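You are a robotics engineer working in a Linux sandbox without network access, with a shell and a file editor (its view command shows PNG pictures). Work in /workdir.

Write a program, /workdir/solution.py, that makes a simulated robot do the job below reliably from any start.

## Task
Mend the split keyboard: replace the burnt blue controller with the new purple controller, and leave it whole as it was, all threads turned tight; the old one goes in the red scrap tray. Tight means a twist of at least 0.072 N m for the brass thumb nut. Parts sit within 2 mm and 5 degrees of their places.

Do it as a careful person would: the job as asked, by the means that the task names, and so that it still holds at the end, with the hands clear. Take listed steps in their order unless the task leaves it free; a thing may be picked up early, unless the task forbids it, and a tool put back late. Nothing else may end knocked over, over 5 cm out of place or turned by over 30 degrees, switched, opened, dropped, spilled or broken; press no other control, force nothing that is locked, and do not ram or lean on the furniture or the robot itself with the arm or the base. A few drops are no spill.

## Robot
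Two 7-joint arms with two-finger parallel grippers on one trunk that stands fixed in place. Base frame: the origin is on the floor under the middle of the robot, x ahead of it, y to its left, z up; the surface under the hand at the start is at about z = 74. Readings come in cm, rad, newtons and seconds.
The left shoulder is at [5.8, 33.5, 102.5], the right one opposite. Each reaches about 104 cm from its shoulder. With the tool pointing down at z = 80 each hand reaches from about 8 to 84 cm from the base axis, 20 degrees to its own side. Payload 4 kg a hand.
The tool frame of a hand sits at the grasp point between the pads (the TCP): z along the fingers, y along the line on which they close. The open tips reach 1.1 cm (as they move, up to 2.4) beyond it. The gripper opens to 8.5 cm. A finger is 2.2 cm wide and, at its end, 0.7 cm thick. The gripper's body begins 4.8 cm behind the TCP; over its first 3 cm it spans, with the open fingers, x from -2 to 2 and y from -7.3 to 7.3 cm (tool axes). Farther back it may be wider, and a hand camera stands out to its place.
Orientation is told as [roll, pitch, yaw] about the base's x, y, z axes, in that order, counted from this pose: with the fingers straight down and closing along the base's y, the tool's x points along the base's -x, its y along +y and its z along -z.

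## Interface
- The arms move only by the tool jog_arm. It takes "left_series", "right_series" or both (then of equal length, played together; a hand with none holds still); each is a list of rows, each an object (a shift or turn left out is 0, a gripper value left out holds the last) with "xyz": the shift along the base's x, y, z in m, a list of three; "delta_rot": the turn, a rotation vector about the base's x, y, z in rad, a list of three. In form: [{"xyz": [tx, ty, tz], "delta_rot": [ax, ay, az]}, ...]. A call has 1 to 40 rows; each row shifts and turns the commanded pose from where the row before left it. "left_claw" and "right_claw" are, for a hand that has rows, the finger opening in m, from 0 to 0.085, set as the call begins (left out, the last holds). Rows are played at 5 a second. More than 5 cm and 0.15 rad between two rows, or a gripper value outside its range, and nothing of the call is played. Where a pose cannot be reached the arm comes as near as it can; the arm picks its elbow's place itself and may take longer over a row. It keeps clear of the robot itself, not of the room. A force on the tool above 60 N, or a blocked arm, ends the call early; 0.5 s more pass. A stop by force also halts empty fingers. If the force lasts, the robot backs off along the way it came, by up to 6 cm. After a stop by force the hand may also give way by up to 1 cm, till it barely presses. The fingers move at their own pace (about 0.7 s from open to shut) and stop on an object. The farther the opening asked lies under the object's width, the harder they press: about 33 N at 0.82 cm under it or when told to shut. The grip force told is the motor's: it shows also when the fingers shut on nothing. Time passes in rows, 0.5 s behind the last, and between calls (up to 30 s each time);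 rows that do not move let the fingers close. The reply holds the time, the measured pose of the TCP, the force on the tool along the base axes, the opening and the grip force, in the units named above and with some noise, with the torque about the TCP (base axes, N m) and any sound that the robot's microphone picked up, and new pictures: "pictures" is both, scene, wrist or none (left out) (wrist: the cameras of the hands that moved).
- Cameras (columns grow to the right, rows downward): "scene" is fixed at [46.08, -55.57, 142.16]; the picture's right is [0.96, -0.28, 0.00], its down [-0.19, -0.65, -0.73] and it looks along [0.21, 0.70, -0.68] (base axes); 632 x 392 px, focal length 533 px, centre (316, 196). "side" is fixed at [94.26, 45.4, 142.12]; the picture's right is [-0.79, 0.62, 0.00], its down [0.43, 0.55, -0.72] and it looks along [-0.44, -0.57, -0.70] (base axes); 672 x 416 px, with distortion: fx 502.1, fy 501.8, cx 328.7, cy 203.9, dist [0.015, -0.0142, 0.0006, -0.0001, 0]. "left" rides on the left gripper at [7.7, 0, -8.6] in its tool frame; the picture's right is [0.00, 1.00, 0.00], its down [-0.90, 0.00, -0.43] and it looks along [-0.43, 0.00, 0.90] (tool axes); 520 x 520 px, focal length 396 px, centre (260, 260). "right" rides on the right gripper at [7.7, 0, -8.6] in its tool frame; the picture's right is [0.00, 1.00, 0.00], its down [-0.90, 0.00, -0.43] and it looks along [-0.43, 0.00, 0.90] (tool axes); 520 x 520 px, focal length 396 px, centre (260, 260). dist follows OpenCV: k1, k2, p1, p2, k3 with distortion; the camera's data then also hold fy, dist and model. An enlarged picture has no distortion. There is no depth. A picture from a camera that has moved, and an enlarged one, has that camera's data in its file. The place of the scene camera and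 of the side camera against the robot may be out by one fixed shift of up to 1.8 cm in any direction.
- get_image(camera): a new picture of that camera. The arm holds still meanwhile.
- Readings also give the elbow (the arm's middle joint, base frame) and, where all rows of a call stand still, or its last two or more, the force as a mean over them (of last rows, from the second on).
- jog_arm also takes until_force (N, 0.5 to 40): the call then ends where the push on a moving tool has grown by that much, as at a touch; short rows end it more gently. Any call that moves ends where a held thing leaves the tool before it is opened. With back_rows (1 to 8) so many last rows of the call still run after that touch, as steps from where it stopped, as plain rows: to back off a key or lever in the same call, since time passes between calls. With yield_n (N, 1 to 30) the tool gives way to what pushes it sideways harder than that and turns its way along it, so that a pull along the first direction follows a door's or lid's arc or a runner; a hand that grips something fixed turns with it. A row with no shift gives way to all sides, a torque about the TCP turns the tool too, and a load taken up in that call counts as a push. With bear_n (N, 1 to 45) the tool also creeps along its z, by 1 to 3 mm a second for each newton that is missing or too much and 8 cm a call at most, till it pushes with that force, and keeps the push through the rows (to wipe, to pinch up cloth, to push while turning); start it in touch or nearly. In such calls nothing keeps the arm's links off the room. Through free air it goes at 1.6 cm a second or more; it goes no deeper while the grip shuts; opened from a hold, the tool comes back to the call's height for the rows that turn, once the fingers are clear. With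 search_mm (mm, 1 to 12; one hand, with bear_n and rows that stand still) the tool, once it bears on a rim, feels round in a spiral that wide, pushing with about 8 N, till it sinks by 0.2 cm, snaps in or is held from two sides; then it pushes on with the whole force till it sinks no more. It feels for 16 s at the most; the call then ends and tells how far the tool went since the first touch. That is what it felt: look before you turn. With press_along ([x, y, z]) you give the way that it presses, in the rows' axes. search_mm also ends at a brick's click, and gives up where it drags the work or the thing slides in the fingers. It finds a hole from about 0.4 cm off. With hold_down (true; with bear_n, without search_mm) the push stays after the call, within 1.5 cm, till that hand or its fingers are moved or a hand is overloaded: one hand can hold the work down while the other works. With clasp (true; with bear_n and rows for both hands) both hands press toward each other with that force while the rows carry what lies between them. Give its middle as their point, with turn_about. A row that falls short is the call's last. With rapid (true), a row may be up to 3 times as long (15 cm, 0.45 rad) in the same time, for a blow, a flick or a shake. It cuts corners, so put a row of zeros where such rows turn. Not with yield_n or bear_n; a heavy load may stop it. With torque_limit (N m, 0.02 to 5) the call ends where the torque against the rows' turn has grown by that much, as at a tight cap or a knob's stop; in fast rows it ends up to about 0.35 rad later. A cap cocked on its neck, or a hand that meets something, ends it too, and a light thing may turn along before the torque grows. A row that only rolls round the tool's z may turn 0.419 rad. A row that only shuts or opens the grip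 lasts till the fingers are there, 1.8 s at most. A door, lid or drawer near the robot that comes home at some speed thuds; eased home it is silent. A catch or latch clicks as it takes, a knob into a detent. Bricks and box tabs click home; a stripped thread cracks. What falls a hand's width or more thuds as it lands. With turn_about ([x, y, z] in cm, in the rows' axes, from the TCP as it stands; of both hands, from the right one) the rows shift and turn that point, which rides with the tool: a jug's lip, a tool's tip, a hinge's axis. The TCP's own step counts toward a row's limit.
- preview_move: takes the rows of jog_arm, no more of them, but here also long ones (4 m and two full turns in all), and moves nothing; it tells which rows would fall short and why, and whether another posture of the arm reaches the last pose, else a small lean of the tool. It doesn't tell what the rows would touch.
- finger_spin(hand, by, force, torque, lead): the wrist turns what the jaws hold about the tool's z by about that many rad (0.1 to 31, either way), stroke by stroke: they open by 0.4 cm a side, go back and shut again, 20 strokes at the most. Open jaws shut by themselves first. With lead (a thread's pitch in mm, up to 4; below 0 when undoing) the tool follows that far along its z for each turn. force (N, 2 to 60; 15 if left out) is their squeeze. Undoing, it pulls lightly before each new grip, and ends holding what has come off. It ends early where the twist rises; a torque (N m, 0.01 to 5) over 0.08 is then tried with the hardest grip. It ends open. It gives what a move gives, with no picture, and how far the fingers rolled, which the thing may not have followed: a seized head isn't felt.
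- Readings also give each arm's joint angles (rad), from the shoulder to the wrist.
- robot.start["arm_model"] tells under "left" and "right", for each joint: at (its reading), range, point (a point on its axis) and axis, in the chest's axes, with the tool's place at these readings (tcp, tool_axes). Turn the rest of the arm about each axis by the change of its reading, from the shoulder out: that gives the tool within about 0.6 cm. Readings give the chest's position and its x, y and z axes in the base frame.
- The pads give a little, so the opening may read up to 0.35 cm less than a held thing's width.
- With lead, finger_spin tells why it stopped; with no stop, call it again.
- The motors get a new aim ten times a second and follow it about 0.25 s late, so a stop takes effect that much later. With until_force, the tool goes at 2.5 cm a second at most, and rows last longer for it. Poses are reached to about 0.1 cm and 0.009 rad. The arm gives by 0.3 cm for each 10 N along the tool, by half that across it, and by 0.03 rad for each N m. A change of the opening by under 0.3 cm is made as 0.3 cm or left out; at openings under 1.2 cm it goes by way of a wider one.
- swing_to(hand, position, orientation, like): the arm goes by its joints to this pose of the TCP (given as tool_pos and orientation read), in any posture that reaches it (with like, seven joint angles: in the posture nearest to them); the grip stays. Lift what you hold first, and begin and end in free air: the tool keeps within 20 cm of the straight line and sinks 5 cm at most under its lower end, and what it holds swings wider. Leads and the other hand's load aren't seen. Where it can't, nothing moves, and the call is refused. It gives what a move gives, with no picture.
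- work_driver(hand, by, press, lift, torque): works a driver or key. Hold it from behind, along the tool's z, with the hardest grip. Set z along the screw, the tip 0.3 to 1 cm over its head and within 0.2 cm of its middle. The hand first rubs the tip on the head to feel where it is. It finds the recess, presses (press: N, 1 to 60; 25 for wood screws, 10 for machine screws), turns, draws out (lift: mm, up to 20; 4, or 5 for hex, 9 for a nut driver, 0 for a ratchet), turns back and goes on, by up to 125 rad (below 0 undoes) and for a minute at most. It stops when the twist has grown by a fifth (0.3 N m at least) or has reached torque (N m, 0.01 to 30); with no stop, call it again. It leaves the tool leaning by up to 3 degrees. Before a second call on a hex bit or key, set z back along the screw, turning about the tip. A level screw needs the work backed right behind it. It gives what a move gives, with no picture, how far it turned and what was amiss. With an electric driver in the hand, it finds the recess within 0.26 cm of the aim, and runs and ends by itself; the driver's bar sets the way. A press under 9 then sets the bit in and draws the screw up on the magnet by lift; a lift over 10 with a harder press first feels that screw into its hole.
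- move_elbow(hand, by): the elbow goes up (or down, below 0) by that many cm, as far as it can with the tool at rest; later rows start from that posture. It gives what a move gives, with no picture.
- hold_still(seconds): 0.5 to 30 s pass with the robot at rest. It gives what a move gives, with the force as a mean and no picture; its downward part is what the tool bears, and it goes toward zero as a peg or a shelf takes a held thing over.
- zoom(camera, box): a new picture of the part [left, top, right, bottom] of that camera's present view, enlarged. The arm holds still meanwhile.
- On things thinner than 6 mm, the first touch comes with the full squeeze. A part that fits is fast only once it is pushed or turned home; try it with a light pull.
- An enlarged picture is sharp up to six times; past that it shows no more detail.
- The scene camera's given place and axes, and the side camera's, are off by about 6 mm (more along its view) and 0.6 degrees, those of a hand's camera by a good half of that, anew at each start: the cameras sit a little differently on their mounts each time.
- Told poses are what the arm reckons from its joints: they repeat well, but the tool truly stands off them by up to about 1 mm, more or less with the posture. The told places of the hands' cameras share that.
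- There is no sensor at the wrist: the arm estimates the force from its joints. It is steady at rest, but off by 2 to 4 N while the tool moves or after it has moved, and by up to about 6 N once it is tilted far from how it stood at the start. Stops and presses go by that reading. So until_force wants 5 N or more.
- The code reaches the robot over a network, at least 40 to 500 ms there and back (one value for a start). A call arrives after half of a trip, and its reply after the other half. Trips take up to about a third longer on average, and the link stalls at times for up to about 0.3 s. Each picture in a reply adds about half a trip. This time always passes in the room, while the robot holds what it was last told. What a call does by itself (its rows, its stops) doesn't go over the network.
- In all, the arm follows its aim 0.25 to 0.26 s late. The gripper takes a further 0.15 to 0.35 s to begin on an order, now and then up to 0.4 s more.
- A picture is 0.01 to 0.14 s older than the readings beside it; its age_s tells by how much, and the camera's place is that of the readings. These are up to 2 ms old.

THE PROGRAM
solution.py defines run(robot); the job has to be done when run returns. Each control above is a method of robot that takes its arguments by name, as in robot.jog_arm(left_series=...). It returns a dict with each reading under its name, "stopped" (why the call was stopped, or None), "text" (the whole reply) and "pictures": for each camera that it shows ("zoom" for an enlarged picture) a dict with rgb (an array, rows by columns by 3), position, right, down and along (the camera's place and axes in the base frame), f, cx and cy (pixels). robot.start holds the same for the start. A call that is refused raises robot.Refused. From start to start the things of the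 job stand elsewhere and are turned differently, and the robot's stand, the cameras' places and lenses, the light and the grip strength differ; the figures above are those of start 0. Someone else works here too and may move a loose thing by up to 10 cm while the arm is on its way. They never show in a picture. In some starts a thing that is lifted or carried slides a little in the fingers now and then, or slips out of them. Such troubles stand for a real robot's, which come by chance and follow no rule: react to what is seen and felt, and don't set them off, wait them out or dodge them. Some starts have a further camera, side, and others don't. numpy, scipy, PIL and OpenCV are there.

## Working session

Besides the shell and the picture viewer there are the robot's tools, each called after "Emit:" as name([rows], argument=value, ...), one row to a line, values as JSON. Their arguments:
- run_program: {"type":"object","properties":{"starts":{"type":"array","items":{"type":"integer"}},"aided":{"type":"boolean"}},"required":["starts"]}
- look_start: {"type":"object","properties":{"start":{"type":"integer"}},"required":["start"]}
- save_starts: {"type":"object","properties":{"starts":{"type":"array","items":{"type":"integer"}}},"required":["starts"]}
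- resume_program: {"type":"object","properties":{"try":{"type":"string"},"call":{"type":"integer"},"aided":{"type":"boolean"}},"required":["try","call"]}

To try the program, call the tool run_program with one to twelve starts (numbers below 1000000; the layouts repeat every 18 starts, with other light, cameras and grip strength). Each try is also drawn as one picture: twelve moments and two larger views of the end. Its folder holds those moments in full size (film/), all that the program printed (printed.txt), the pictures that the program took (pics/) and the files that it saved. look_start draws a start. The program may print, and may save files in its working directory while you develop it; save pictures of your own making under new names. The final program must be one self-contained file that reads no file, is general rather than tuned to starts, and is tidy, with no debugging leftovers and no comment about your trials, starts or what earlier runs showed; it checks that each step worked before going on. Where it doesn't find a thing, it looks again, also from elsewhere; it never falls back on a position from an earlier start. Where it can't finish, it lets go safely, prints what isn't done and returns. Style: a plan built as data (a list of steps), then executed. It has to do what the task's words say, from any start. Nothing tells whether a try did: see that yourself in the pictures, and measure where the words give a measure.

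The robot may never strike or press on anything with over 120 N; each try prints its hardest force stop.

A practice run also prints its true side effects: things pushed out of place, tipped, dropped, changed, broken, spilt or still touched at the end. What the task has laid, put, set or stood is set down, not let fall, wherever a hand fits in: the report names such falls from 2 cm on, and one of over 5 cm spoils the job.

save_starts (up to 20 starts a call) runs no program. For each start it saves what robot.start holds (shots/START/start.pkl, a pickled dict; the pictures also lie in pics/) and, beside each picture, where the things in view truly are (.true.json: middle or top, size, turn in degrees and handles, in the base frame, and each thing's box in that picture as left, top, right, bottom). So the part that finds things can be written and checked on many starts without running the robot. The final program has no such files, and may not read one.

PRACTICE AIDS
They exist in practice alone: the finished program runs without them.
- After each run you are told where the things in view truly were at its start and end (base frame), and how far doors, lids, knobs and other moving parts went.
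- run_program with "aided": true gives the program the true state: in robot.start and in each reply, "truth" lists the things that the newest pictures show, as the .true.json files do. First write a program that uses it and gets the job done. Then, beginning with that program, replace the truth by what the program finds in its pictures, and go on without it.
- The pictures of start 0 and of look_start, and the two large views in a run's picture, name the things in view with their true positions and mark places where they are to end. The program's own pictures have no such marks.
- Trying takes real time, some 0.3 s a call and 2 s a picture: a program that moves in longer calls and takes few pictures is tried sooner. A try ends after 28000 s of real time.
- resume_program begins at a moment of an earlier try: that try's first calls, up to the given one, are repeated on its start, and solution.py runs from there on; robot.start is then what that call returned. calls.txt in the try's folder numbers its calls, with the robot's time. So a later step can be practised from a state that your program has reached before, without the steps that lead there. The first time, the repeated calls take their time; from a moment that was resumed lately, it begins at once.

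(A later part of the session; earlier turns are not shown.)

```bash
cd /workdir && cat dev/src/c_parts.py
```

```text
# ---------------------------------------------------------------- the things of the job
# The keyboard's axes have their origin on the table, midway between the studs; x runs toward the
# USB end, y toward the keys. A part's origin is the middle of its top face (of its circuit board).

DARK, PAD, GOLD = (-0.33, -0.33, -0.33), (0, 1, -0.3), (1, 0.3, -0.8)
RED, GREEN, BLUE, PURPLE = (1, -1, 0), (-1, 1, 0), (-1, 0, 1), (0, -1, 1)
BRASS, BORE, ORANGE, BEIGE = (0.7, 0.3, -1), (0.5, -1.2, 0), (1, 0, -1), (2, 0, -2)

PIN_PITCH = 0.254
PIN_PLACES = [((index - 5.5) * PIN_PITCH, y) for index in range(12) for y in (-0.762, 0.762)]
HEADER_ROW = [(index - 1.5) * PIN_PITCH for index in range(4)]
STUDS = [(-3.2, 1.3), (3.2, -1.3)]
TRAY_FLOOR, KEY_TOP, STUD_TOP, NUT_TOP = 0.4, 2.03, 4.65, 4.85
GOOD_FIT, FARTHEST = 0.5, 82.0
THUMB_KEYS = [(-5.5, 2.35), (-4.4, 4.05), (-3.8, 5.85)]
LETTER_KEYS = [(x + row, 4.4 + 1.8 * column) for column, x in enumerate((1.05, 1.25, 1.55, 1.15, 0.65))
               for row in (-1.7, 0, 1.7)]


def moved(model, frame):
    return np.c_[carry_points(frame, model[:, :3]), model[:, 3:6] @ frame[:3, :3].T, model[:, 6:]]


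def keyboard_edges():
    key = rectangle(-0.8, 0.8, 0.8, KEY_TOP, ORANGE, 0.3, corner=0.2, pitch=0.3)
    return np.vstack([moved(key, pose(x, y)) for x, y in THUMB_KEYS]
                     + [line((-1.45, 3.55, KEY_TOP), (3.55, 3.55, KEY_TOP), DARK, 0.5, 0.3)]
                     + [line((x - 2.5, y + 0.7, KEY_TOP), (x - 2.5, y - 0.7, KEY_TOP), DARK, 0.5, 0.3)
                        for x, y in LETTER_KEYS[1::3]])


def nut_edges():
    return np.vstack([circles([(0, 0, 0)], 0.2, BORE, count=24), circles([(0, 0, 0)], 0.785, BRASS, 0.79, 67)])


def guard_edges():
    return np.vstack([rectangle(-3.9, 3.9, 1.9, 0, GREEN, corner=0.5, pitch=0.2),
                      circles([(x, y, 0) for x, y in STUDS], -0.25, GREEN, count=16)])


def display_edges():
    return np.vstack([rectangle(-1.9, 1.9, 0.7, 0, RED, 0.12), rectangle(-1.3, 1.7, 0.62, 0.25, GREEN, 0.25)])


def held_display_edges():
    """What shows between the fingers: the pins, both ends, and the rear part of the sides."""
    x = -1.632
    pins = [line(start, end, GOLD, pitch=0.03) for y in HEADER_ROW for start, end in (
        ((x, y - 0.032, -0.78), (x, y - 0.032, -0.66)), ((x, y + 0.032, -0.66), (x, y + 0.032, -0.78)),
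        ((x, y + 0.02, -0.79), (x, y - 0.02, -0.79)))]
    return np.vstack(pins + [
        line((-1.9, 0.6, -0.12), (-1.9, -0.6, -0.12), RED, pitch=0.06),
        line((-1.3, 0.55, 0.25), (-1.3, -0.55, 0.25), GREEN, pitch=0.06),
        line((1.7, -0.55, 0.25), (1.7, 0.55, 0.25), DARK, pitch=0.04),
        line((1.2, -0.7, 0), (1.85, -0.7, 0), RED, pitch=0.04), line((1.85, 0.7, 0), (1.2, 0.7, 0), RED, pitch=0.04)])


def controller_edges(tone, burnt=False):
    pads = [(x, y, 0) for x, y in PIN_PLACES if not burnt or not -1.2 < x < 0.6]
    chip = [] if burnt else [rectangle(-0.75, -0.05, 0.35, 0.1, (0, 0, -1), 0.1)]
    return np.vstack([circles(pads, 0.093, PAD), rectangle(-1.65, 1.65, 0.9, 0, tone, 0.16, corner=0.12)] + chip)


def nut_solids():
    return [drum(0, 0, 0.2, -1.1, -1.1, HOLE), drum(0, 0, 0.44, -1.1, -0.8, OWN_COLOUR),
            drum(0, 0, 0.78, -0.8, 0, OWN_COLOUR), drum(0, 0, 0.2, 0, 0, HOLE)]


def guard_solids():
    below, above = ([drum(x, y, 0.2, z, z, HOLE) for x, y in STUDS] for z in (-0.3, 0))
    return below + [block(-3.9, 3.9, -1.9, 1.9, -0.3, 0, OWN_COLOUR)] + above


def display_solids():
    return [block(-1.66, -1.6, -0.42, 0.42, -0.79, -0.37), block(-0.25, 0.45, -0.35, 0.35, -0.79, -0.12, BLACK),
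            block(-1.76, -1.5, -0.5, 0.5, -0.37, -0.12, BLACK), block(-1.9, 1.9, -0.7, 0.7, -0.12, 0, OWN_COLOUR),
            block(-1.3, 1.7, -0.62, 0.62, 0, 0.25, BLACK)]


def controller_solids(burnt=False):
    pins = [block(-1.43, 1.43, y - 0.03, y + 0.03, -0.81, -0.41) for y in (-0.762, 0.762)]
    strips = [block(-1.52, 1.52, y - 0.125, y + 0.125, -0.41, -0.16, BLACK) for y in (-0.762, 0.762)]
    mark = drum(-0.3, 0, 0.88, 0, 0) if burnt else block(-0.75, -0.05, -0.35, 0.35, 0, 0.1, BLACK)
    return pins + strips + [block(-1.65, 1.65, -0.9, 0.9, -0.16, 0, OWN_COLOUR), mark,
                            block(0.98, 1.72, -0.45, 0.45, 0, 0.32)]


def keyboard_solids():
    case = [block(-6.8, 4.4, -2.4, 7.8, 0, 1.2), block(-4.0, 4.4, 7.8, 12.8, 0, 1.2)]
    sockets = [block(-0.72, 2.32, y - 0.13, y + 0.13, 0, 1.71) for y in (-0.762, 0.762)]
    keys = [block(x - 0.85, x + 0.85, y - 0.9, y + 0.9, 0, KEY_TOP + 0.15) for x, y in THUMB_KEYS + LETTER_KEYS]
    studs = [drum(x, y, 0.35, 0, STUD_TOP) for x, y in STUDS]
    return case + sockets + keys + studs + [block(-1.7, -1.15, -0.6, 0.6, 0, 2.68)]


def tray_solids(x, y, rim):
    """The floor, and walls from post to post round the corners."""
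    turns = np.radians([quarter + step for quarter in (0, 90, 180, 270) for step in (1, 45, 89)])
    spokes = np.c_[np.cos(turns), np.sin(turns)]
    posts = [drum(*place, 0.3, 0, rim) for place in np.sign(spokes) * (x - 1.2, y - 1.2) + 0.9 * spokes]
    walls = [(points_of(pair), PLAIN) for pair in zip(posts, posts[1:] + posts[:1])]
    return [(points_of(posts) * (1, 1, TRAY_FLOOR / rim), PLAIN)] + walls


@dataclass(frozen=True, eq=False)
class Fixture:
    """A big thing on the table, and the patch of colour that gives it away."""
    name: str
    edges: np.ndarray
    solids: list
    colour: str
    patch: np.ndarray       # the patch's pose in the thing's axes, x along its length
    patch_size: tuple
    least_share: float      # of its edges that have to be met


@dataclass(frozen=True, eq=False)
class Part:
    name: str
    colour: str
    edges: np.ndarray
    held_edges: np.ndarray
    solids: list
    size: tuple             # length, width and thickness of the body that the fingers take
    symmetry: int           # how many turns about z leave it as it was
    grip_at: tuple          # x of the fingers' middle, depth of the fingertips under the origin
    seat: np.ndarray        # its place in the keyboard's axes
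    spot: np.ndarray        # where it waits, in the spares tray's axes

    @property
    def width(self):
        return self.size[1]

    @property
    def round(self):
        return self.symmetry > 2

    @property
    def middle(self):
        return pose(z=-self.size[2] / 2)


KEYBOARD = Fixture("keyboard", keyboard_edges(), keyboard_solids(), "orange", pose(-4.62, 4.1, KEY_TOP, yaw=1.12),
                   (5.9, 2.4), 0.55)
SPARES = Fixture("spares tray", rectangle(-8.5, 8.5, 10.5, 1.2, BEIGE, 1.2, corner=1.2, pitch=0.4),
                 tray_solids(8.5, 10.5, 1.2) + [block(x, x + 0.6, -9.0, -3.1, 0, 1.15) for x in (0.3, 4.8)],
                 "beige", pose(z=0.8, yaw=np.pi / 2), (21.0, 17.0), 0.35)
SCRAP = Fixture("scrap tray", rectangle(-4.5, 4.5, 5.5, 2.2, RED, 2.2, corner=1.2, pitch=0.3),
                tray_solids(4.5, 5.5, 2.2), "red", pose(z=1.5, yaw=np.pi / 2), (11.4, 9.6), 0.35)

NEAR_NUT, FAR_NUT = (
    Part(name, "brass", nut_edges(), nut_edges(), nut_solids(), (1.56, 1.56, 0.8), 24, (0, 0.95),
         pose(*stud, NUT_TOP), pose(4.0, y, 1.5))
    for name, stud, y in zip(("near thumb nut", "far thumb nut"), STUDS, (6.0, 1.0)))
GUARD = Part("guard", "green", guard_edges(), guard_edges(), guard_solids(), (7.8, 3.8, 0.3), 2, (0, 0.65),
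             pose(z=3.75), pose(2.85, -6.05, 1.45))
DISPLAY = Part("display", "red", display_edges(), held_display_edges(), display_solids(), (3.8, 1.4, 0.12), 1,
               (-0.85, 0.52), pose(0.2, 0, 3.05), pose(-3.6, -1.0, 1.2))
OLD_CONTROLLER, NEW_CONTROLLER = (
    Part(name, colour, controller_edges(tone, burnt), controller_edges(tone, burnt), controller_solids(burnt),
         (3.3, 1.8, 0.41), 1, (0, 0.45), pose(0.8, 0, 2.12), pose(-3.5, y, 1.2))
    for name, colour, tone, burnt, y in (("burnt controller", "blue", BLUE, True, -6.5),
                                         ("new controller", "purple", PURPLE, False, 6.0)))


def patches(views, colour, frame, half, bridge, neck=0.0):
    """Patches of a colour on the level of a pose, within `half` of it: pose (x along it), length, width.

    Gaps narrower than `bridge` are closed, and whatever hangs on by less than `neck` is cut off.
    """
    cell, found = bridge / 4.5, []
    seen = np.max([view.from_above(view.mask(colour), frame, half, half, cell) for view in views], axis=0) > 0.5
    seen = 1 - bridged(1 - bridged(seen, bridge / cell), neck / cell)
    for contour in cv2.findContours(seen, cv2.RETR_EXTERNAL, cv2.CHAIN_APPROX_SIMPLE)[0]:
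        corners = (cv2.boxPoints(cv2.minAreaRect(contour))[:, ::-1] - len(seen) // 2) * cell
        short, long = sorted(np.diff(corners[:3], axis=0), key=np.linalg.norm)
        place = frame @ pose(*corners.mean(axis=0), yaw=wrapped(np.arctan2(long[1], long[0]), np.pi))
        found.append((place, np.linalg.norm(long) + cell, np.linalg.norm(short) + cell))
    return found


def recognise(fixture, views, table):
    """A fixture's pose in pictures of the whole table, or None. A drawing of it on a stand seems to lie far off."""
    level, found = pose(40, 0, table + fixture.patch[2, 3]), []
    for place, *size in patches(views, fixture.colour, level, 55, bridge=0.65, neck=fixture.patch_size[1] / 10):
        if np.allclose(size, fixture.patch_size, rtol=0.2, atol=0.8) and place[0, 3] < FARTHEST:
            guesses = [place @ pose(yaw=turn) @ inverse(fixture.patch) for turn in (0, np.pi)]
            found += [fit(fixture.edges, views, guess, (0.9, 0.9, 0.3, 0, 0, 0.15), step=0.3) for guess in guesses
                      if fixture is KEYBOARD or abs(heading(guess)) <= np.pi / 2]
    frame, share = max(found, key=lambda result: result[1] - 0.01 * result[0][0, 3], default=(None, 0))
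    return at_height(frame, table) if share > fixture.least_share else None


def find_pose(part, silhouettes, place):
    """A loose part's pose, or None: roughly by its solids, then finely by its edges if its top is up."""
    frame = fit_solids(part.solids, part.middle, part.size, silhouettes, place)
    agreement = np.median([silhouette.agreement(part.solids, frame) for silhouette in silhouettes])
    if tilt(frame) < 0.7:
        views, free = [silhouette.view for silhouette in silhouettes], (0.2, 0.2, 0.3, 0.1, 0.1, 0.1 * (not part.round))
        guesses = [fit(part.edges, views, guess @ pose(yaw=turn), np.multiply(free, (1.5, 1, 0.4, 0, 0, 0.6)))[0]
                   for guess in (frame, upright(frame)) for turn in ((0, np.pi) if part.symmetry == 1 else (0,))]
        fine, share = max((refine(part.edges, views, guess, guess, free) for guess in guesses), key=lambda r: r[1])
        if share > GOOD_FIT:
            return upright(fine) if tilt(fine) < 0.1 else fine
    return frame if agreement > 0.55 else None


class KeyTracker:
    """Follows the keyboard by the letters on its keys, as they looked when its pose was well known."""
    CELL, LETTER, RANGE = 0.03, 0.66, 0.75

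    def __init__(self, view, keyboard):
        self.letters = [(key, self.cut(view, keyboard, key, self.LETTER)) for key in THUMB_KEYS[1:] + LETTER_KEYS]

    def cut(self, view, keyboard, key, half):
        return view.from_above(view.rgb[..., 1], keyboard @ pose(*key, KEY_TOP), half, half, self.CELL)

    def shifts(self, view, keyboard):
        for key, letter in self.letters:
            scores = cv2.matchTemplate(self.cut(view, keyboard, key, self.LETTER + self.RANGE), letter,
                                       cv2.TM_CCOEFF_NORMED)
            row, column = np.add(np.unravel_index(np.argmax(scores[1:-1, 1:-1]), np.subtract(scores.shape, 2)), 1)
            if scores[row, column] > 0.85 and letter.min() > 0:
                fine = [0.5 * (before - after) / min(before - 2 * top + after, -1e-6) for before, top, after in
                        (scores[row - 1:row + 2, column], scores[row, column - 1:column + 2])]
                yield (*key, *((np.add((row, column), fine) - len(scores) // 2) * self.CELL))

    def follow(self, view, keyboard):
        """The keyboard's pose now, or None if it is not near the pose given."""
        for _ in range(3):
            shifts = np.array(list(self.shifts(view, keyboard)))
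            if len(shifts) < 4:
                return None
            x, y, dx, dy = shifts.T
            result = least_squares(lambda p: np.r_[p[0] - p[2] * y - dx, p[1] + p[2] * x - dy], np.zeros(3),
                                   loss="soft_l1", f_scale=0.01)
            keyboard = keyboard @ pose(*result.x[:2], yaw=result.x[2])
        return keyboard if np.sum(np.hypot(*result.fun.reshape(2, -1)) < 0.04) >= 4 else None
```

```bash
cd /workdir && cat dev/src/d_hand.py dev/src/e_grasp.py
```

```text
# ---------------------------------------------------------------- the hand and its camera

SHOULDER, WRIST = pose(5.8, -33.5, 102.5), pose(z=31.0)
UPRIGHT_REACH, LEAST_WRIST_REACH = 67.0, 30.0


class Trouble(Exception):
    """A step did not work as it should; it may be tried again."""


def fingertip_reach(gap):
    return float(np.interp(gap, (1.8, 3.0, 3.8, 5.0, 8.5), (2.4, 2.36, 2.27, 2.08, 1.07)))


def bearing(frame):
    """The direction of a place, seen from the right shoulder."""
    x, y = (frame - SHOULDER)[:2, 3]
    return float(np.arctan2(y, x))


def facing(frame):
    """An easy pose for the hand at a place: in line with the arm, and leaning back if the place is far."""
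    lean = np.clip((apart(frame, SHOULDER) - UPRIGHT_REACH) / 30, 0, 0.7)
    return pose(*frame[:3, 3], pitch=-lean, yaw=bearing(frame))


def wound(frame):
    """A hand pose's yaw, counted the way that the wrist has room for."""
    most = bearing(frame) + 0.7
    return most - (most - heading(frame)) % (2 * np.pi)


class Hand:
    """An arm. Its pose lies midway between the pads: z away from the fingertips, y along the closing line."""
    OPEN, ROW_TURN, ROW_ROLL = 8.5, 0.14, 0.41

    def __init__(self, robot, side):
        self.robot, self.side, self.reply, self.snapped = robot, side, robot.start, False
        self.wrist_zero = self.reading("joint angles")[-1] - heading(self.pose)
        self.anchor()

    def reading(self, name):
        return self.reply[f"{self.side}_{name}"]

    @property
    def pose(self):
        return pose(*self.reading("tool_pos"), *self.reading("orientation"))

    @property
    def flipped(self):
        return self.reading("joint angles")[5] < 0

    def holds(self, width):
        return abs(self.reading("finger_gap") - width) < 0.25 and self.reading("grip_force") > 5

    def anchor(self):
        """Takes the measured pose for the commanded one; the yaw counts whole turns of the wrist."""
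        self.aim = self.pose
        wrist = self.reading("joint angles")[-1] - self.wrist_zero
        self.yaw = wrist + wrapped(heading(self.aim) - wrist)

    def between(self, start, goal, pace):
        """Poses a row apart on the straight way to a goal."""
        turn = wrapped(heading(goal) - heading(start))
        if abs(turn) > 0.2:
            turn = wound(goal) - self.yaw
        lean = step_between(pose(yaw=turn) @ start, goal)[3:]
        shift = goal[:3, 3] - start[:3, 3]
        count = int(np.ceil(max(1, np.linalg.norm(shift) / pace, (abs(turn) + np.linalg.norm(lean)) / self.ROW_TURN)))
        parts = np.arange(1, count + 1) / count
        frames = np.array([pose(yaw=turn * part) @ start @ steps_to_poses([0, 0, 0, *lean * part]) for part in parts])
        frames[:, :3, 3] = start[:3, 3] + np.outer(parts, shift)
        return list(frames)

    def route(self, goal, pace):
        """Poses a row apart to a goal. A long turn is made upright, as the wrist might else flip over."""
        stops = [self.aim, goal]
        if abs(wound(goal) - self.yaw) > 1.2 and max(map(tilt, stops)) > 0.5:
            place = pose(*goal[:3, 3], yaw=bearing(goal)) @ pose(min(0.0, UPRIGHT_REACH - apart(goal, SHOULDER)))
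            stops[1:1] = [pose(*place[:3, 3], yaw=heading(stop)) for stop in stops]
        return [frame for start, end in zip(stops, stops[1:]) for frame in self.between(start, end, pace)]

    def can_reach(self, goal):
        if np.linalg.norm((goal @ WRIST - SHOULDER)[:3, 3]) < LEAST_WRIST_REACH:
            return False
        frames = self.route(shifted(goal, z=5), pace=4.0)[::-3][::-1] + [goal]
        return "every row is in reach" in self.robot.preview_move(**{f"{self.side}_series": self.rows(frames)})["text"]

    def rows(self, frames):
        tools = np.array([self.aim] + frames)
        turns = Rotation.from_matrix(tools[1:, :3, :3] @ tools[:-1, :3, :3].swapaxes(1, 2)).as_rotvec()
        return [{"xyz": (shift / 100).tolist(), "delta_rot": turn.tolist()}
                for shift, turn in zip(np.diff(tools[:, :3, 3], axis=0), turns)]

    def play(self, frames, claw=None, **options):
        """Runs through poses, a row each; gives the reason for a stop, or None."""
        if claw is not None:
            options[f"{self.side}_claw"] = claw / 100
        for first in range(0, len(frames), 40):
            batch = frames[first:first + 40]
            self.reply = self.robot.jog_arm(**{f"{self.side}_series": self.rows(batch)}, **options)
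            self.yaw += np.sum(wrapped(np.diff([heading(frame) for frame in [self.aim] + batch])))
            self.aim = batch[-1]
            self.snapped |= "snap" in self.reply["text"]
            if self.reply["stopped"]:
                break
        miss = step_between(self.aim, self.pose)
        fell_short = np.linalg.norm(miss[:3]) > 0.25 or np.linalg.norm(miss[3:]) > 0.04
        if self.reply["stopped"] or fell_short and np.linalg.norm(self.reading("contact_force")) < 9:
            self.anchor()
        return self.reply["stopped"]

    def follow(self, frames, claw=None):
        stopped = self.play(frames + frames[-1:], claw)
        if stopped:
            raise Trouble(f"the move was stopped: {stopped}")

    def move(self, goal, pace=3.0, claw=None):
        self.follow(self.between(self.aim, goal, pace), claw)

    def lift(self, by, pace=1.0):
        self.move(shifted(self.aim, z=by), pace)

    def set_claw(self, claw):
        self.follow([self.aim] * 4, claw)

    def settle(self, goal):
        """Comes down to a pose in short steps, and learns from them how far the arm stands off its aim."""
        for count, height in enumerate((0.6, 0.4, 0.2, 0.0), 1):
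            self.move(shifted(goal, z=height), pace=1.0)
            self.aim = self.aim @ steps_to_poses(step_between(self.aim, self.pose) / count)
        if np.abs(step_between(self.pose, goal)[:3]).max() > 0.2:
            raise Trouble("the hand does not get to its place")

    def push(self, goal, force=6, pace=0.08):
        """Goes toward a pose until the push has grown by `force`; tells whether it has."""
        stopped = self.play(self.between(self.aim, goal, pace), until_force=force)
        if stopped and "force" not in stopped:
            raise Trouble(f"the move was stopped: {stopped}")
        return bool(stopped)

    def lower(self, by, force=6, pace=0.08):
        return self.push(shifted(self.aim, z=-by), force, pace)

    def press_till_snap(self):
        """Presses down, harder each time, until something is heard to snap in."""
        for force in (24, 31, 38):
            if not self.snapped and not self.lower(0.095 * force, force, pace=0.1):
                self.move(at_height(self.aim, self.pose[2, 3] + 0.1), pace=0.5)

    def roll(self, angle, claw):
        """Sets the fingers, then rolls the wrist alone."""
        count = max(1, int(np.ceil(abs(angle) / self.ROW_ROLL)))
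        self.follow([self.aim] * 4 + [self.aim @ pose(yaw=angle * (row + 1) / count) for row in range(count)], claw)

    def swing_home(self):
        """Goes back to the pose and the posture of the start."""
        position, orientation, like = (list(self.robot.start[f"{self.side}_{name}"])
                                       for name in ("tool_pos", "orientation", "joint angles"))
        self.reply = self.robot.swing_to(hand=self.side, position=position, orientation=orientation, like=like)
        self.anchor()

    def spin(self, **arguments):
        self.reply = self.robot.finger_spin(hand=self.side, **arguments)
        self.anchor()
        return self.reply["stopped"] or ""


class Camera:
    """A hand's camera. Its told pose is steadier than the hand's, so a view takes the hand's pose from it."""

    def __init__(self, robot, hand):
        self.robot, self.hand = robot, hand
        self.lens = robot.start["pictures"][hand.side]
        self.mount = self.told_mount = inverse(hand.pose) @ camera_pose(self.lens)
        self.offset, self.gains = np.eye(4), np.ones(3)

    def balance(self, views):
        """Takes the table, which fills most of these views, for grey."""
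        grey = np.median(np.vstack([view.rgb[:300].reshape(-1, 3) for view in views]), axis=0)
        self.gains = self.gains * grey.mean() / grey
        for view in views:
            view.rgb *= grey.mean() / grey

    def view(self, picture):
        return View(picture, self.offset @ camera_pose(picture) @ inverse(self.told_mount), self.mount, self.gains)

    def wide(self):
        return self.view(self.robot.get_image(camera=self.hand.side)["pictures"][self.hand.side])

    def zoom(self, target, half):
        """An enlarged picture of what lies within `half` cm of a pose."""
        local = (inverse(self.hand.pose @ self.mount) @ target)[:3, 3]
        scale, size = self.lens["f"] / max(local[2], 1.0), min(self.lens["rgb"].shape[:2])
        reach = int(np.clip(half * scale, size / 12, size / 2))
        column, row = (int(np.clip(middle + scale * offset, reach, size - reach))
                       for middle, offset in zip((self.lens["cx"], self.lens["cy"]), local))
        box = [column - reach, row - reach, column + reach, row + reach]
        return self.robot.zoom(camera=self.hand.side, box=box)["pictures"]["zoom"]

    def close(self, target, half):
        return self.view(self.zoom(target, half))

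    def tie_to_hand(self, shots):
        """Brings the told camera poses in line with the hand's, from (hand pose, picture) at opposite yaws."""
        self.mount = self.told_mount = mean_pose([inverse(hand) @ camera_pose(picture) for hand, picture in shots])
        misses = [(hand @ self.mount - camera_pose(picture))[:3, 3] for hand, picture in shots]
        self.offset = pose(*np.mean(misses, axis=0))

    def calibrate(self, shots, keyboard):
        """Finds the true mount and the keyboard's pose from shots of both nuts; the height is known."""
        self.tie_to_hand(shots)
        views, nuts = [self.view(picture) for _, picture in shots], [pose(*stud, NUT_TOP) for stud in STUDS]
        for reach in (1.8, 0.2):
            marks = []
            for view, nut in itertools.product(views, nuts):
                frame, share = fit(NEAR_NUT.edges, [view], keyboard @ nut, (reach, reach, 0, 0, 0, 0), step=0.1)
                if share > 0.45:
                    marks.append((view, nut, view.project(frame[:3, 3])))
            if len(marks) < 1.5 * len(views):
                raise Trouble("the thumb nuts don't show clearly")
            keyboard = self.adjust(views, marks, keyboard)
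        return keyboard

    def adjust(self, views, marks, keyboard):
        def errors(guess):
            found = []
            for view in views:
                view.frame = view.hand @ self.told_mount @ steps_to_poses(guess[:6])
            for view, nut, pixel in marks:
                point = (keyboard @ pose(*guess[6:8], yaw=guess[8]) @ nut)[:3, 3]
                found += list((view.project(point) - pixel) / view.scale_at(point) / 0.01)
            return np.r_[found, guess[:3] / 0.4, guess[3:6] / 0.008]

        best = least_squares(errors, np.zeros(9), loss="soft_l1").x
        if np.percentile(np.abs(errors(best)[:-6]), 85) > 5:
            raise Trouble("the views of the thumb nuts disagree")
        self.mount = self.told_mount @ steps_to_poses(best[:6])
        return keyboard @ pose(*best[6:8], yaw=best[8])


# ---------------------------------------------------------------- room for the hand, and grasps

PAD_HALF, FULL_BITE, LEAST_BITE = 1.1, 0.45, 0.1
PLAY_AND_MARGIN = {1.15: 0.3, 0.7: 0.1}     # how much wider than a part the fingers open: the room kept round them
LEANS = np.radians([0, 15, -15, 30, -30, 45, -45, 55, -55])
SHIFTS, SKEW = (0, 0.25, -0.25, 0.5, -0.5, 0.75, -0.75, 1, -1), 0.35


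class Relief:
    """A map of how high things stand, each widened by a margin."""
    CELL, CORNER, SHAPE = 0.1, (10.0, -80.0), (1100, 1600)

    def __init__(self, places, floor, margin):
        self.heights = np.full(self.SHAPE, floor, np.float32)
        solids = [carry_points(frame, points) for thing, frame in places.items() for points, _ in thing.solids]
        for points in sorted(solids, key=lambda points: points[:, 2].max()):
            border, top = cv2.convexHull(self.cells(points)[:, ::-1].copy()), max(floor, points[:, 2].max())
            cv2.fillConvexPoly(self.heights, border, top)
            cv2.polylines(self.heights, [border], True, top, int(round(2 * margin / self.CELL)))

    def cells(self, points):
        return np.int32(np.clip((points[..., :2] - self.CORNER) / self.CELL, 0, np.subtract(self.SHAPE, 1)))

    def clearance(self, frame, points):
        """How far points that ride with a pose could sink before one of them touches."""
        points = carry_points(frame, points)
        cells = self.cells(points)
        return np.min(points[..., 2] - self.heights[cells[..., 0], cells[..., 1]], axis=-1)


@functools.lru_cache(maxsize=None)
def hand_points(narrowest, widest):
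    """Points that span the hand and its camera, with the fingers anywhere between two openings."""
    tip = -fingertip_reach(narrowest)
    finger = points_of([block(-PAD_HALF, PAD_HALF, narrowest / 2, widest / 2 + thickness, tip + low, tip + high,
                              pitch=pitch) for thickness, low, high, pitch in
                        ((0.7, 0, 1.8, 0.4), (1.5, 1.8, 3.5, 0.6), (3.05, 3.5, 7.2, 1.0))])
    body = [block(-2, 2, -7.3, 7.3, 4.8, 7.8, pitch=1.5), block(-9.2, -4, -2, 2, 8.6, 12, pitch=1.5)]
    wrist = [drum(0, 0, 5.3, z, z + 2) for z in range(8, 28, 4)]
    return np.vstack([finger, finger * [1, -1, 1], points_of(body + wrist)])


@dataclass(frozen=True, eq=False)
class Grasp:
    part: Part
    frame: np.ndarray       # the part's pose
    hand: np.ndarray        # the hand's pose on it
    span: float             # how far apart the fingers stand on the part
    play: float = max(PLAY_AND_MARGIN)

    @property
    def grip(self):
        return inverse(self.hand) @ self.frame

    @property
    def usual(self):
        """Whether it is, or nearly, the grasp that the part is mounted with."""
        miss = step_between(usual_grasp(self.part, self.frame).hand, self.hand)
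        return np.linalg.norm(miss[:3]) < 0.15 and np.linalg.norm(miss[3:]) < 0.03

    def bite(self):
        """How far the pads reach over the part, on the side where that is less."""
        x, y = np.multiply(self.part.size[:2], 0 if self.part.round else 0.5)
        body = carry_points(self.grip, block(-x, x, -y, y, -self.part.size[2], 0, pitch=0.2)[0])
        depths = np.minimum(body[:, 2] + fingertip_reach(self.span), PAD_HALF - np.abs(body[:, 0]))
        return min(depths[outward > outward.max() - 0.15].max() for outward in (body[:, 1], -body[:, 1]))

    def raised_over(self, relief):
        """The same grasp, as much higher as the hand has to be to touch nothing else."""
        lift = max(0.0, -relief.clearance(self.hand, hand_points(self.span, self.span + self.play)))
        return replace(self, hand=shifted(self.hand, z=lift))

    def risk(self):
        """Grows with a small bite, little room, a lopsided hold, and an awkward attitude of the hand."""
        easy = facing(self.hand)
        lean = step_between(easy, self.hand @ pose(yaw=-heading(inverse(easy) @ self.hand)))[3:5]
        lopsided = 2 * np.sort(np.abs(self.grip[1, :3]))[:2].sum() + 0.1 * abs(self.grip[0, 3])
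        return (5 * max(0.0, FULL_BITE - self.bite()) + 0.6 * (max(PLAY_AND_MARGIN) - self.play)
                + 0.2 * (self.span > self.part.width) + lopsided + 0.4 * np.linalg.norm(lean) + max(0.0, lean[1])
                + 0.03 * abs(wound(self.hand) - bearing(self.hand) + 0.5))

    def detour(self):
        """The cost of setting the part down again for the usual grasp; grows with its tilt and fall then."""
        hand = pose(pitch=righting_pitch(self.grip))
        fall = foot(hand @ self.grip, points_of(self.part.solids)) - foot(hand, hand_points(self.span, self.span))
        return 0.0 if self.usual else 1 + left_to_chance(hand @ self.grip, fall)


def usual_grasp(part, frame):
    x, depth = part.grip_at
    return Grasp(part, frame, frame @ pose(x, 0, fingertip_reach(part.width) - depth), part.width)


def righting_pitch(grip):
    """The hand's pitch that stands a held part up, as far as the hand can lean over a table."""
    pitch = np.arctan2(-grip[0, 2], grip[2, 2])
    return float(np.clip(pitch, -0.87, 1.12)) if abs(pitch) > 0.3 else 0.0


def left_to_chance(frame, fall):
    """Grows with the tilt and the fall of a part that is let go; past its edge, it falls on its back."""
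    return max(0.0, tilt(frame) - 0.3) + 3.0 * (tilt(frame) > 1.55) + 0.6 * max(0.0, fall)


def stances(part, frame):
    """The ways to stand the fingers round a part: the part's pose, a pose between the fingers, their gap."""
    count = max(4, part.symmetry)
    for index in range(count):
        axes, as_before = frame @ pose(yaw=2 * np.pi * index / count), index * part.symmetry % count == 0
        side, span = part.size[1::-1] if index % 2 else part.size[:2]
        level = np.arctan2(axes[2, 0], axes[2, 2])
        square = axes @ part.middle @ pose(part.grip_at[0] * as_before, pitch=level)
        seen_as = axes if as_before else frame
        if abs(axes[2, 1]) < 0.7:
            yield seen_as, square, span
        if 0.05 < tilt(square) < 0.35:
            yield seen_as, upright(square), span
        if span > side and tilt(square) < 0.35:
            for skew in (-SKEW, SKEW):
                yield seen_as, square @ pose(yaw=skew), (span + span * np.cos(SKEW) + side * np.sin(SKEW)) / 2


def grasps_by_attitude(part, frame):
    """For each attitude of the hand, the ways to take a part: along its side, with more or less play."""
    for seen_as, stance, span in stances(part, frame):
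        side = part.size[1 if span > part.width else 0]
        most_shift = 0.85 + side / 2 * (not part.round)
        back = pose(z=fingertip_reach(span) - part.grip_at[1] + part.size[2] / 2)
        square_on = np.arctan2(*(inverse(stance) @ seen_as)[[0, 2], 2])
        for lean in {square_on, *LEANS}:
            hands = [stance @ pose(shift * most_shift, pitch=lean) @ back for shift in SHIFTS]
            if tilt(hands[0]) < 1.0:
                yield [Grasp(part, seen_as, hand, span, play)
                       for hand in hands for play in PLAY_AND_MARGIN if span + play <= Hand.OPEN]


def best_grasps(part, frame, reliefs, cost):
    """The best grasp for each attitude of the hand, the cheapest first. `reliefs` holds one for each play."""
    found = []
    for grasps in grasps_by_attitude(part, frame):
        raised = [grasp.raised_over(reliefs[grasp.play]) for grasp in grasps]
        found += sorted((grasp for grasp in raised if grasp.bite() > LEAST_BITE), key=cost)[:1]
    return sorted(found, key=cost)
```

```bash
cd /workdir && sed -n 1,270p dev/src/f_job.py
```

```text
# ---------------------------------------------------------------- the job

TABLE_GUESS = 74.0
LEFT_REST = pose(28, 48, 108)
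SURVEY_POINTS, SURVEY_SHIFTS = [(48, -28), (48, -4), (45, 17)], [(0, 0), (3, 6), (-5, -6)]
CALIBRATION_POSES = [pose(yaw=yaw) @ pose(*place) for yaw in (0, -3.12)
                     for place in ((0, -2.5, 10.5), (-2, 4, 17), (1, 2.5, 10.5))]
THREAD_PITCH, THREAD_TRAVEL, STROKE = 0.07, 0.42, 5.0
TIGHTENING_TORQUES = (0.12, 0.12, 0.12, 0.1, 0.09)
STROKE_LEAD = THREAD_PITCH * STROKE / (2 * np.pi)
HOME, HEADROOM, CLIMB = 0.05, 0.9, 1.5
LEANING_YAWS = (-0.8, -1.85)    # from the arm's line, for a hand that leans back or forward: they keep the wrist bent
PARTS = (NEAR_NUT, FAR_NUT, GUARD, DISPLAY, OLD_CONTROLLER, NEW_CONTROLLER)


class Job:
    def __init__(self, robot):
        self.robot = robot
        self.hand = Hand(robot, "right")
        self.camera = Camera(robot, self.hand)
        self.table = TABLE_GUESS
        self.fixtures, self.keys = {}, None
        self.viewpoints = itertools.cycle(SURVEY_SHIFTS)
        self.loose = {NEW_CONTROLLER: NEW_CONTROLLER.spot}  # part off its seat: its pose in the spares tray's axes
        self.first_rise = {}                # part: how high it seemed to stand before it was taken off
        self.misses = []                    # hand poses at which the fingers got nothing
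        self.held = self.grip = self.span = None    # the part in the fingers, its pose in the hand, their gap

    @property
    def keyboard(self):
        return self.fixtures[KEYBOARD]

    @property
    def spares(self):
        return self.fixtures[SPARES]

    def over(self, frame, height):
        """An upright hand pose at a height over the table, turned with the pose where the wrist can."""
        yaw = heading(frame)
        return pose(*frame[:2, 3], self.table + height, yaw=yaw if -1.5 < yaw < 0.1 else 0)

    def whereabouts(self, part):
        return self.spares @ self.loose[part] if part in self.loose else self.keyboard @ part.seat

    def note(self, part, frame):
        self.loose[part] = inverse(self.spares) @ frame

    # ------------------------------------------------------------ getting about

    def relief(self, margin, without, floor=0.0):
        parts = {part: self.whereabouts(part) for part in PARTS if self.fixtures and part is not without}
        return Relief({**self.fixtures, **parts}, self.table + floor, margin)

    def extent(self):
        """Points that span the hand, and its load if it has one."""
        if not self.held:
            return hand_points(0, Hand.OPEN)
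        return np.vstack([hand_points(self.span, self.span + 1.1), carry_points(self.grip, points_of(self.held.solids))])

    def travel(self, goal, claw=None):
        """Up, across and down to a hand pose. A load is carried no higher than it has to be."""
        hand, pace, floor = (self.hand, 2.0, 1.0) if self.held else (self.hand, 4.0, STUD_TOP)
        if hand.flipped and not self.held:
            hand.move(at_height(hand.aim, self.table + 22))
            hand.swing_home()
        way = np.array([hand.aim] + hand.route(goal, pace))
        lifts = np.maximum(0, HEADROOM - self.relief(1.8, self.held, floor).clearance(way, self.extent()))
        rows_away = np.abs(np.arange(len(way)) - np.arange(len(way))[:, None])
        way[:, 2, 3] = np.max(way[:, 2, 3] + lifts - CLIMB * np.maximum(rows_away - 1, 0), axis=1)
        hand.follow(hand.between(hand.aim, way[0], pace / 2) + [*way, way[-1]] + hand.between(way[-1], goal, pace / 2),
                    claw)

    def carry(self, frame):
        """Brings the held part to a pose."""
        self.travel(frame @ inverse(self.grip))
        if apart(self.hand.pose @ self.grip, frame) > 0.3:
            self.hand.settle(frame @ inverse(self.grip))

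    # ------------------------------------------------------------ looking

    def survey(self):
        """Finds the keyboard and both trays; each further look is taken from somewhere else."""
        for _ in range(3):
            (dx, dy), views = next(self.viewpoints), []
            for x, y in SURVEY_POINTS:
                self.travel(pose(x + dx, y + dy, self.table + 32), claw=None if self.held else Hand.OPEN)
                views.append(self.camera.wide())
            self.camera.balance(views)
            found = {fixture: recognise(fixture, views, self.table) for fixture in (KEYBOARD, SPARES, SCRAP)}
            missing = [fixture.name for fixture, frame in found.items() if frame is None]
            if not missing:
                self.fixtures = found
                return
        raise Trouble(f"not found: {', '.join(missing)}")

    def expect(self, is_there, fixture):
        """If a fixture has gone, finds it again; the step then has to start over."""
        if not is_there:
            self.survey()
            raise Trouble(f"the {fixture.name} was not where it had been")

    def update(self, fixture):
        """Measures a fixture's pose anew from where the hand is."""
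        view = self.camera.wide()
        if fixture is KEYBOARD:
            frame = self.keys.follow(view, self.keyboard)
        else:
            frame, share = fit(fixture.edges, [view], self.fixtures[fixture], (1.2, 1.2, 0, 0, 0, 0.03), step=0.2)
            frame = frame if share > fixture.least_share else None
        self.expect(frame is not None, fixture)
        self.fixtures[fixture] = frame

    def sight(self, part, guess, spread):
        """A part's pose near a guess, seen from where the hand is, or None."""
        view = self.camera.close(guess, part.size[0] / 2 + 1)
        frame, share = fit(part.edges, [view], guess, np.multiply(spread, (1, 1, 1, 1, 1, not part.round)))
        return frame if share > GOOD_FIT else None

    def look_at_seat(self, part):
        """The pose of a part on or just over its seat, or None; its height is where the line of sight passes the seat."""
        self.travel(self.over(self.keyboard @ part.seat, 10.5), claw=max(4.0, part.width + 1.4))
        self.update(KEYBOARD)
        seat = self.keyboard @ part.seat
        frame = self.sight(part, seat @ pose(z=0.15), (0.15, 0.15, 0.4, 0.02, 0.05, 0.03))
        if frame is None:
            return None
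        ray = (frame - self.hand.pose @ self.camera.mount)[:3, 3]
        return shifted(frame, *ray * ((seat - frame)[:2, 3] @ ray[:2]) / (ray[:2] @ ray[:2]))

    def rise_over_seat(self, part, frame):
        """How high a pose stands over the part's seat, or None if it is not on it or is askew."""
        miss = step_between(self.keyboard @ part.seat, frame)
        turn = tilt(frame) if part.round else np.linalg.norm(miss[3:])
        return miss[2] if np.linalg.norm(miss[:2]) < 0.15 and abs(miss[2]) < 0.7 and turn < 0.1 else None

    def without_twin(self, part, view):
        """Paints the other nut out of a view, when a nut is looked for."""
        for twin in PARTS:
            if twin.colour == part.colour and twin is not part:
                view.paint_out(carry_points(self.whereabouts(twin), drum(0, 0, 1.0, -1.2, 0.1)[0]))
        return view

    def locate(self, part):
        """The pose of a loose part: looks where it was last, then over more and more of the table."""
        last, tried = pose(*self.whereabouts(part)[:2, 3], self.table + 1.2), []
        lookouts = [facing(last) @ pose(-3, 0, 21)] \
            + [pose(x + dx, y, self.table + 26) for dx in (4, -8, 14) for x, y in SURVEY_POINTS]
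        for lookout in lookouts:
            self.travel(lookout, claw=Hand.OPEN)
            if lookout is lookouts[0] and apart(last, self.spares) < 9:
                self.update(SPARES)
            view = self.without_twin(part, self.camera.wide())
            found = [place for place, length, width in patches([view], part.colour, last, 60, bridge=0.36)
                     if 0.3 * part.size[0] < length < 1.5 * part.size[0] + 0.5 and width > 0.15
                     and place[0, 3] < self.keyboard[0, 3] + 16 and all(apart(place, other) > 1.5 for other in tried)]
            for place in sorted(found, key=lambda place: apart(place, last))[:3] + [last] * (lookout is lookouts[0]):
                tried.append(place)
                frame = self.examine(part, place)
                if frame is not None:
                    self.note(part, frame)
                    return frame
        raise Trouble(f"the {part.name} is not to be found")

    def examine(self, part, place):
        """The pose of the part at a patch of its colour, from close views all round it, or None."""
        for turns in ((0, -2.1, -4.2), (-4.2, -2.1, 0)):
            silhouettes = []
            for turn in turns:
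                self.travel(facing(place) @ pose(yaw=turn) @ pose(-2, 0, 8), claw=Hand.OPEN)
                view = self.without_twin(part, self.camera.close(place, part.size[0] / 2 + 2.5))
                silhouettes.append(Silhouette(view, part.colour, place))
            silhouettes = [silhouette for silhouette in silhouettes if silhouette.outline is not None]
            if len(silhouettes) < 2:
                return None
            guess, place = place, pose(*meeting_point([silhouette.line_of_sight() for silhouette in silhouettes]))
            if not -0.5 < place[2, 3] - self.table < 8:
                return None
            if np.linalg.norm((place - guess)[:3, 3]) < 1.5:
                break
        frame = find_pose(part, silhouettes, place)
        return None if frame is None else shifted(frame, z=max(0.0, self.table - foot(frame, points_of(part.solids))))

    def check_held(self):
        if not self.hand.holds(self.span):
            raise Trouble(f"the {self.held.name} is not in the fingers")

    def check_grip(self):
        """Measures how the part sits in the fingers."""
        self.check_held()
        part = self.held
        view = self.camera.close(self.hand.pose @ self.grip, part.size[0] / 2 + 0.8)
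        spread = (0.55, 0.12, 0.4, 0.02, 0.2, 0 if part.round else 0.02)
        frame, share = fit(part.held_edges, [view], view.hand @ self.grip, spread)
        if share < GOOD_FIT:
            raise Trouble(f"the {part.name} does not show clearly in the fingers")
        self.grip = inverse(view.hand) @ frame

    # ------------------------------------------------------------ taking

    def reach_for(self, grasp):
        """Brings the open fingers down on both sides of a part, square to the line on which they close."""
        part, goal = grasp.part, grasp.hand
        top = carry_points(grasp.frame, points_of(part.solids))[:, 2].max()
        overlap = top - foot(goal, hand_points(grasp.span, grasp.span))
        upward = [0, 0, 1] - goal[2, 1] * goal[:3, 1]
        hover = shifted(goal, *upward / upward[2] * max(1.2, overlap + 0.25))
        self.travel(shifted(hover, z=0.8), claw=grasp.span + grasp.play)
        if part in self.loose and grasp.usual and tilt(grasp.frame) < 0.1 \
                and self.sight(part, grasp.frame, (0.2, 0.2, 0.1, 0.02, 0.05, 0.05)) is None:
            raise Trouble(f"the {part.name} is no longer where it was")
        self.hand.settle(hover)
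        if self.hand.push(goal, force=9, pace=0.25) and self.hand.pose[2, 3] > goal[2, 3] + 0.15:
            raise Trouble(f"something is in the way beside the {part.name}")

    def close_on(self, grasp):
        self.hand.set_claw(grasp.span - 0.85)
        if not self.hand.holds(grasp.span):
            raise Trouble(f"the fingers missed the {grasp.part.name}")
        self.held, self.grip, self.span = grasp.part, grasp.grip, grasp.span

    def take(self, part, any_grip=False):
        """Gets a part into the fingers. One that lies amiss is set down again till the usual grasp takes it."""
        for _ in range(6):
            if self.held:
                self.stow()
            frame = None if part in self.loose else self.look_at_seat(part)
            if frame is None or self.rise_over_seat(part, frame) is None:
                self.note(part, self.whereabouts(part))
                frame = self.locate(part)
            rise = self.rise_over_seat(part, frame)
            if rise is not None:
                self.loose.pop(part, None)
                take_off = self.unscrew if part.round else self.pull_off
                take_off(part, rise - self.first_rise.setdefault(part, rise))
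                return
            if self.pick_up(part, frame, any_grip).usual or any_grip:
                return
        raise Trouble(f"the {part.name} does not come to lie right")

    def pick_up(self, part, frame, any_grip):
        def cost(grasp):
            failures = sum(np.linalg.norm(step_between(miss, grasp.hand) * (1, 1, 1, 5, 5, 5)) < 1.2
                           for miss in self.misses)
            return grasp.risk() + 0.6 * failures + (0 if any_grip else grasp.detour())

        reliefs = {play: self.relief(margin, part) for play, margin in PLAY_AND_MARGIN.items()}
        for grasp in best_grasps(part, frame, reliefs, cost)[:30]:
            if self.hand.can_reach(grasp.hand):
                self.misses.append(grasp.hand)
                self.reach_for(grasp)
                self.close_on(grasp)
                self.misses.pop()
                self.hand.lift(1.2, pace=0.3)
                return grasp
        raise Trouble(f"the fingers can't get at the {part.name}")

    def pull_off(self, part, rise):
        grasp = usual_grasp(part, self.keyboard @ part.seat @ pose(z=max(0.0, rise)))
        self.reach_for(grasp)
        self.close_on(grasp)
        self.hand.lift(1.5, pace=0.1)
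        self.note(part, self.hand.pose @ self.grip)

    # ------------------------------------------------------------ letting go

    def landing(self, *places):
        """The hand's pose on touching down with its load at one of these places, turned like it: the safest."""
        relief, load = self.relief(0.1, self.held), points_of(self.held.solids)
        hands = [place @ pose(*-(self.grip @ self.held.middle)[:3, 3]) for place in places]
        return min((shifted(hand, z=-relief.clearance(hand, self.extent())) for hand in hands),
```

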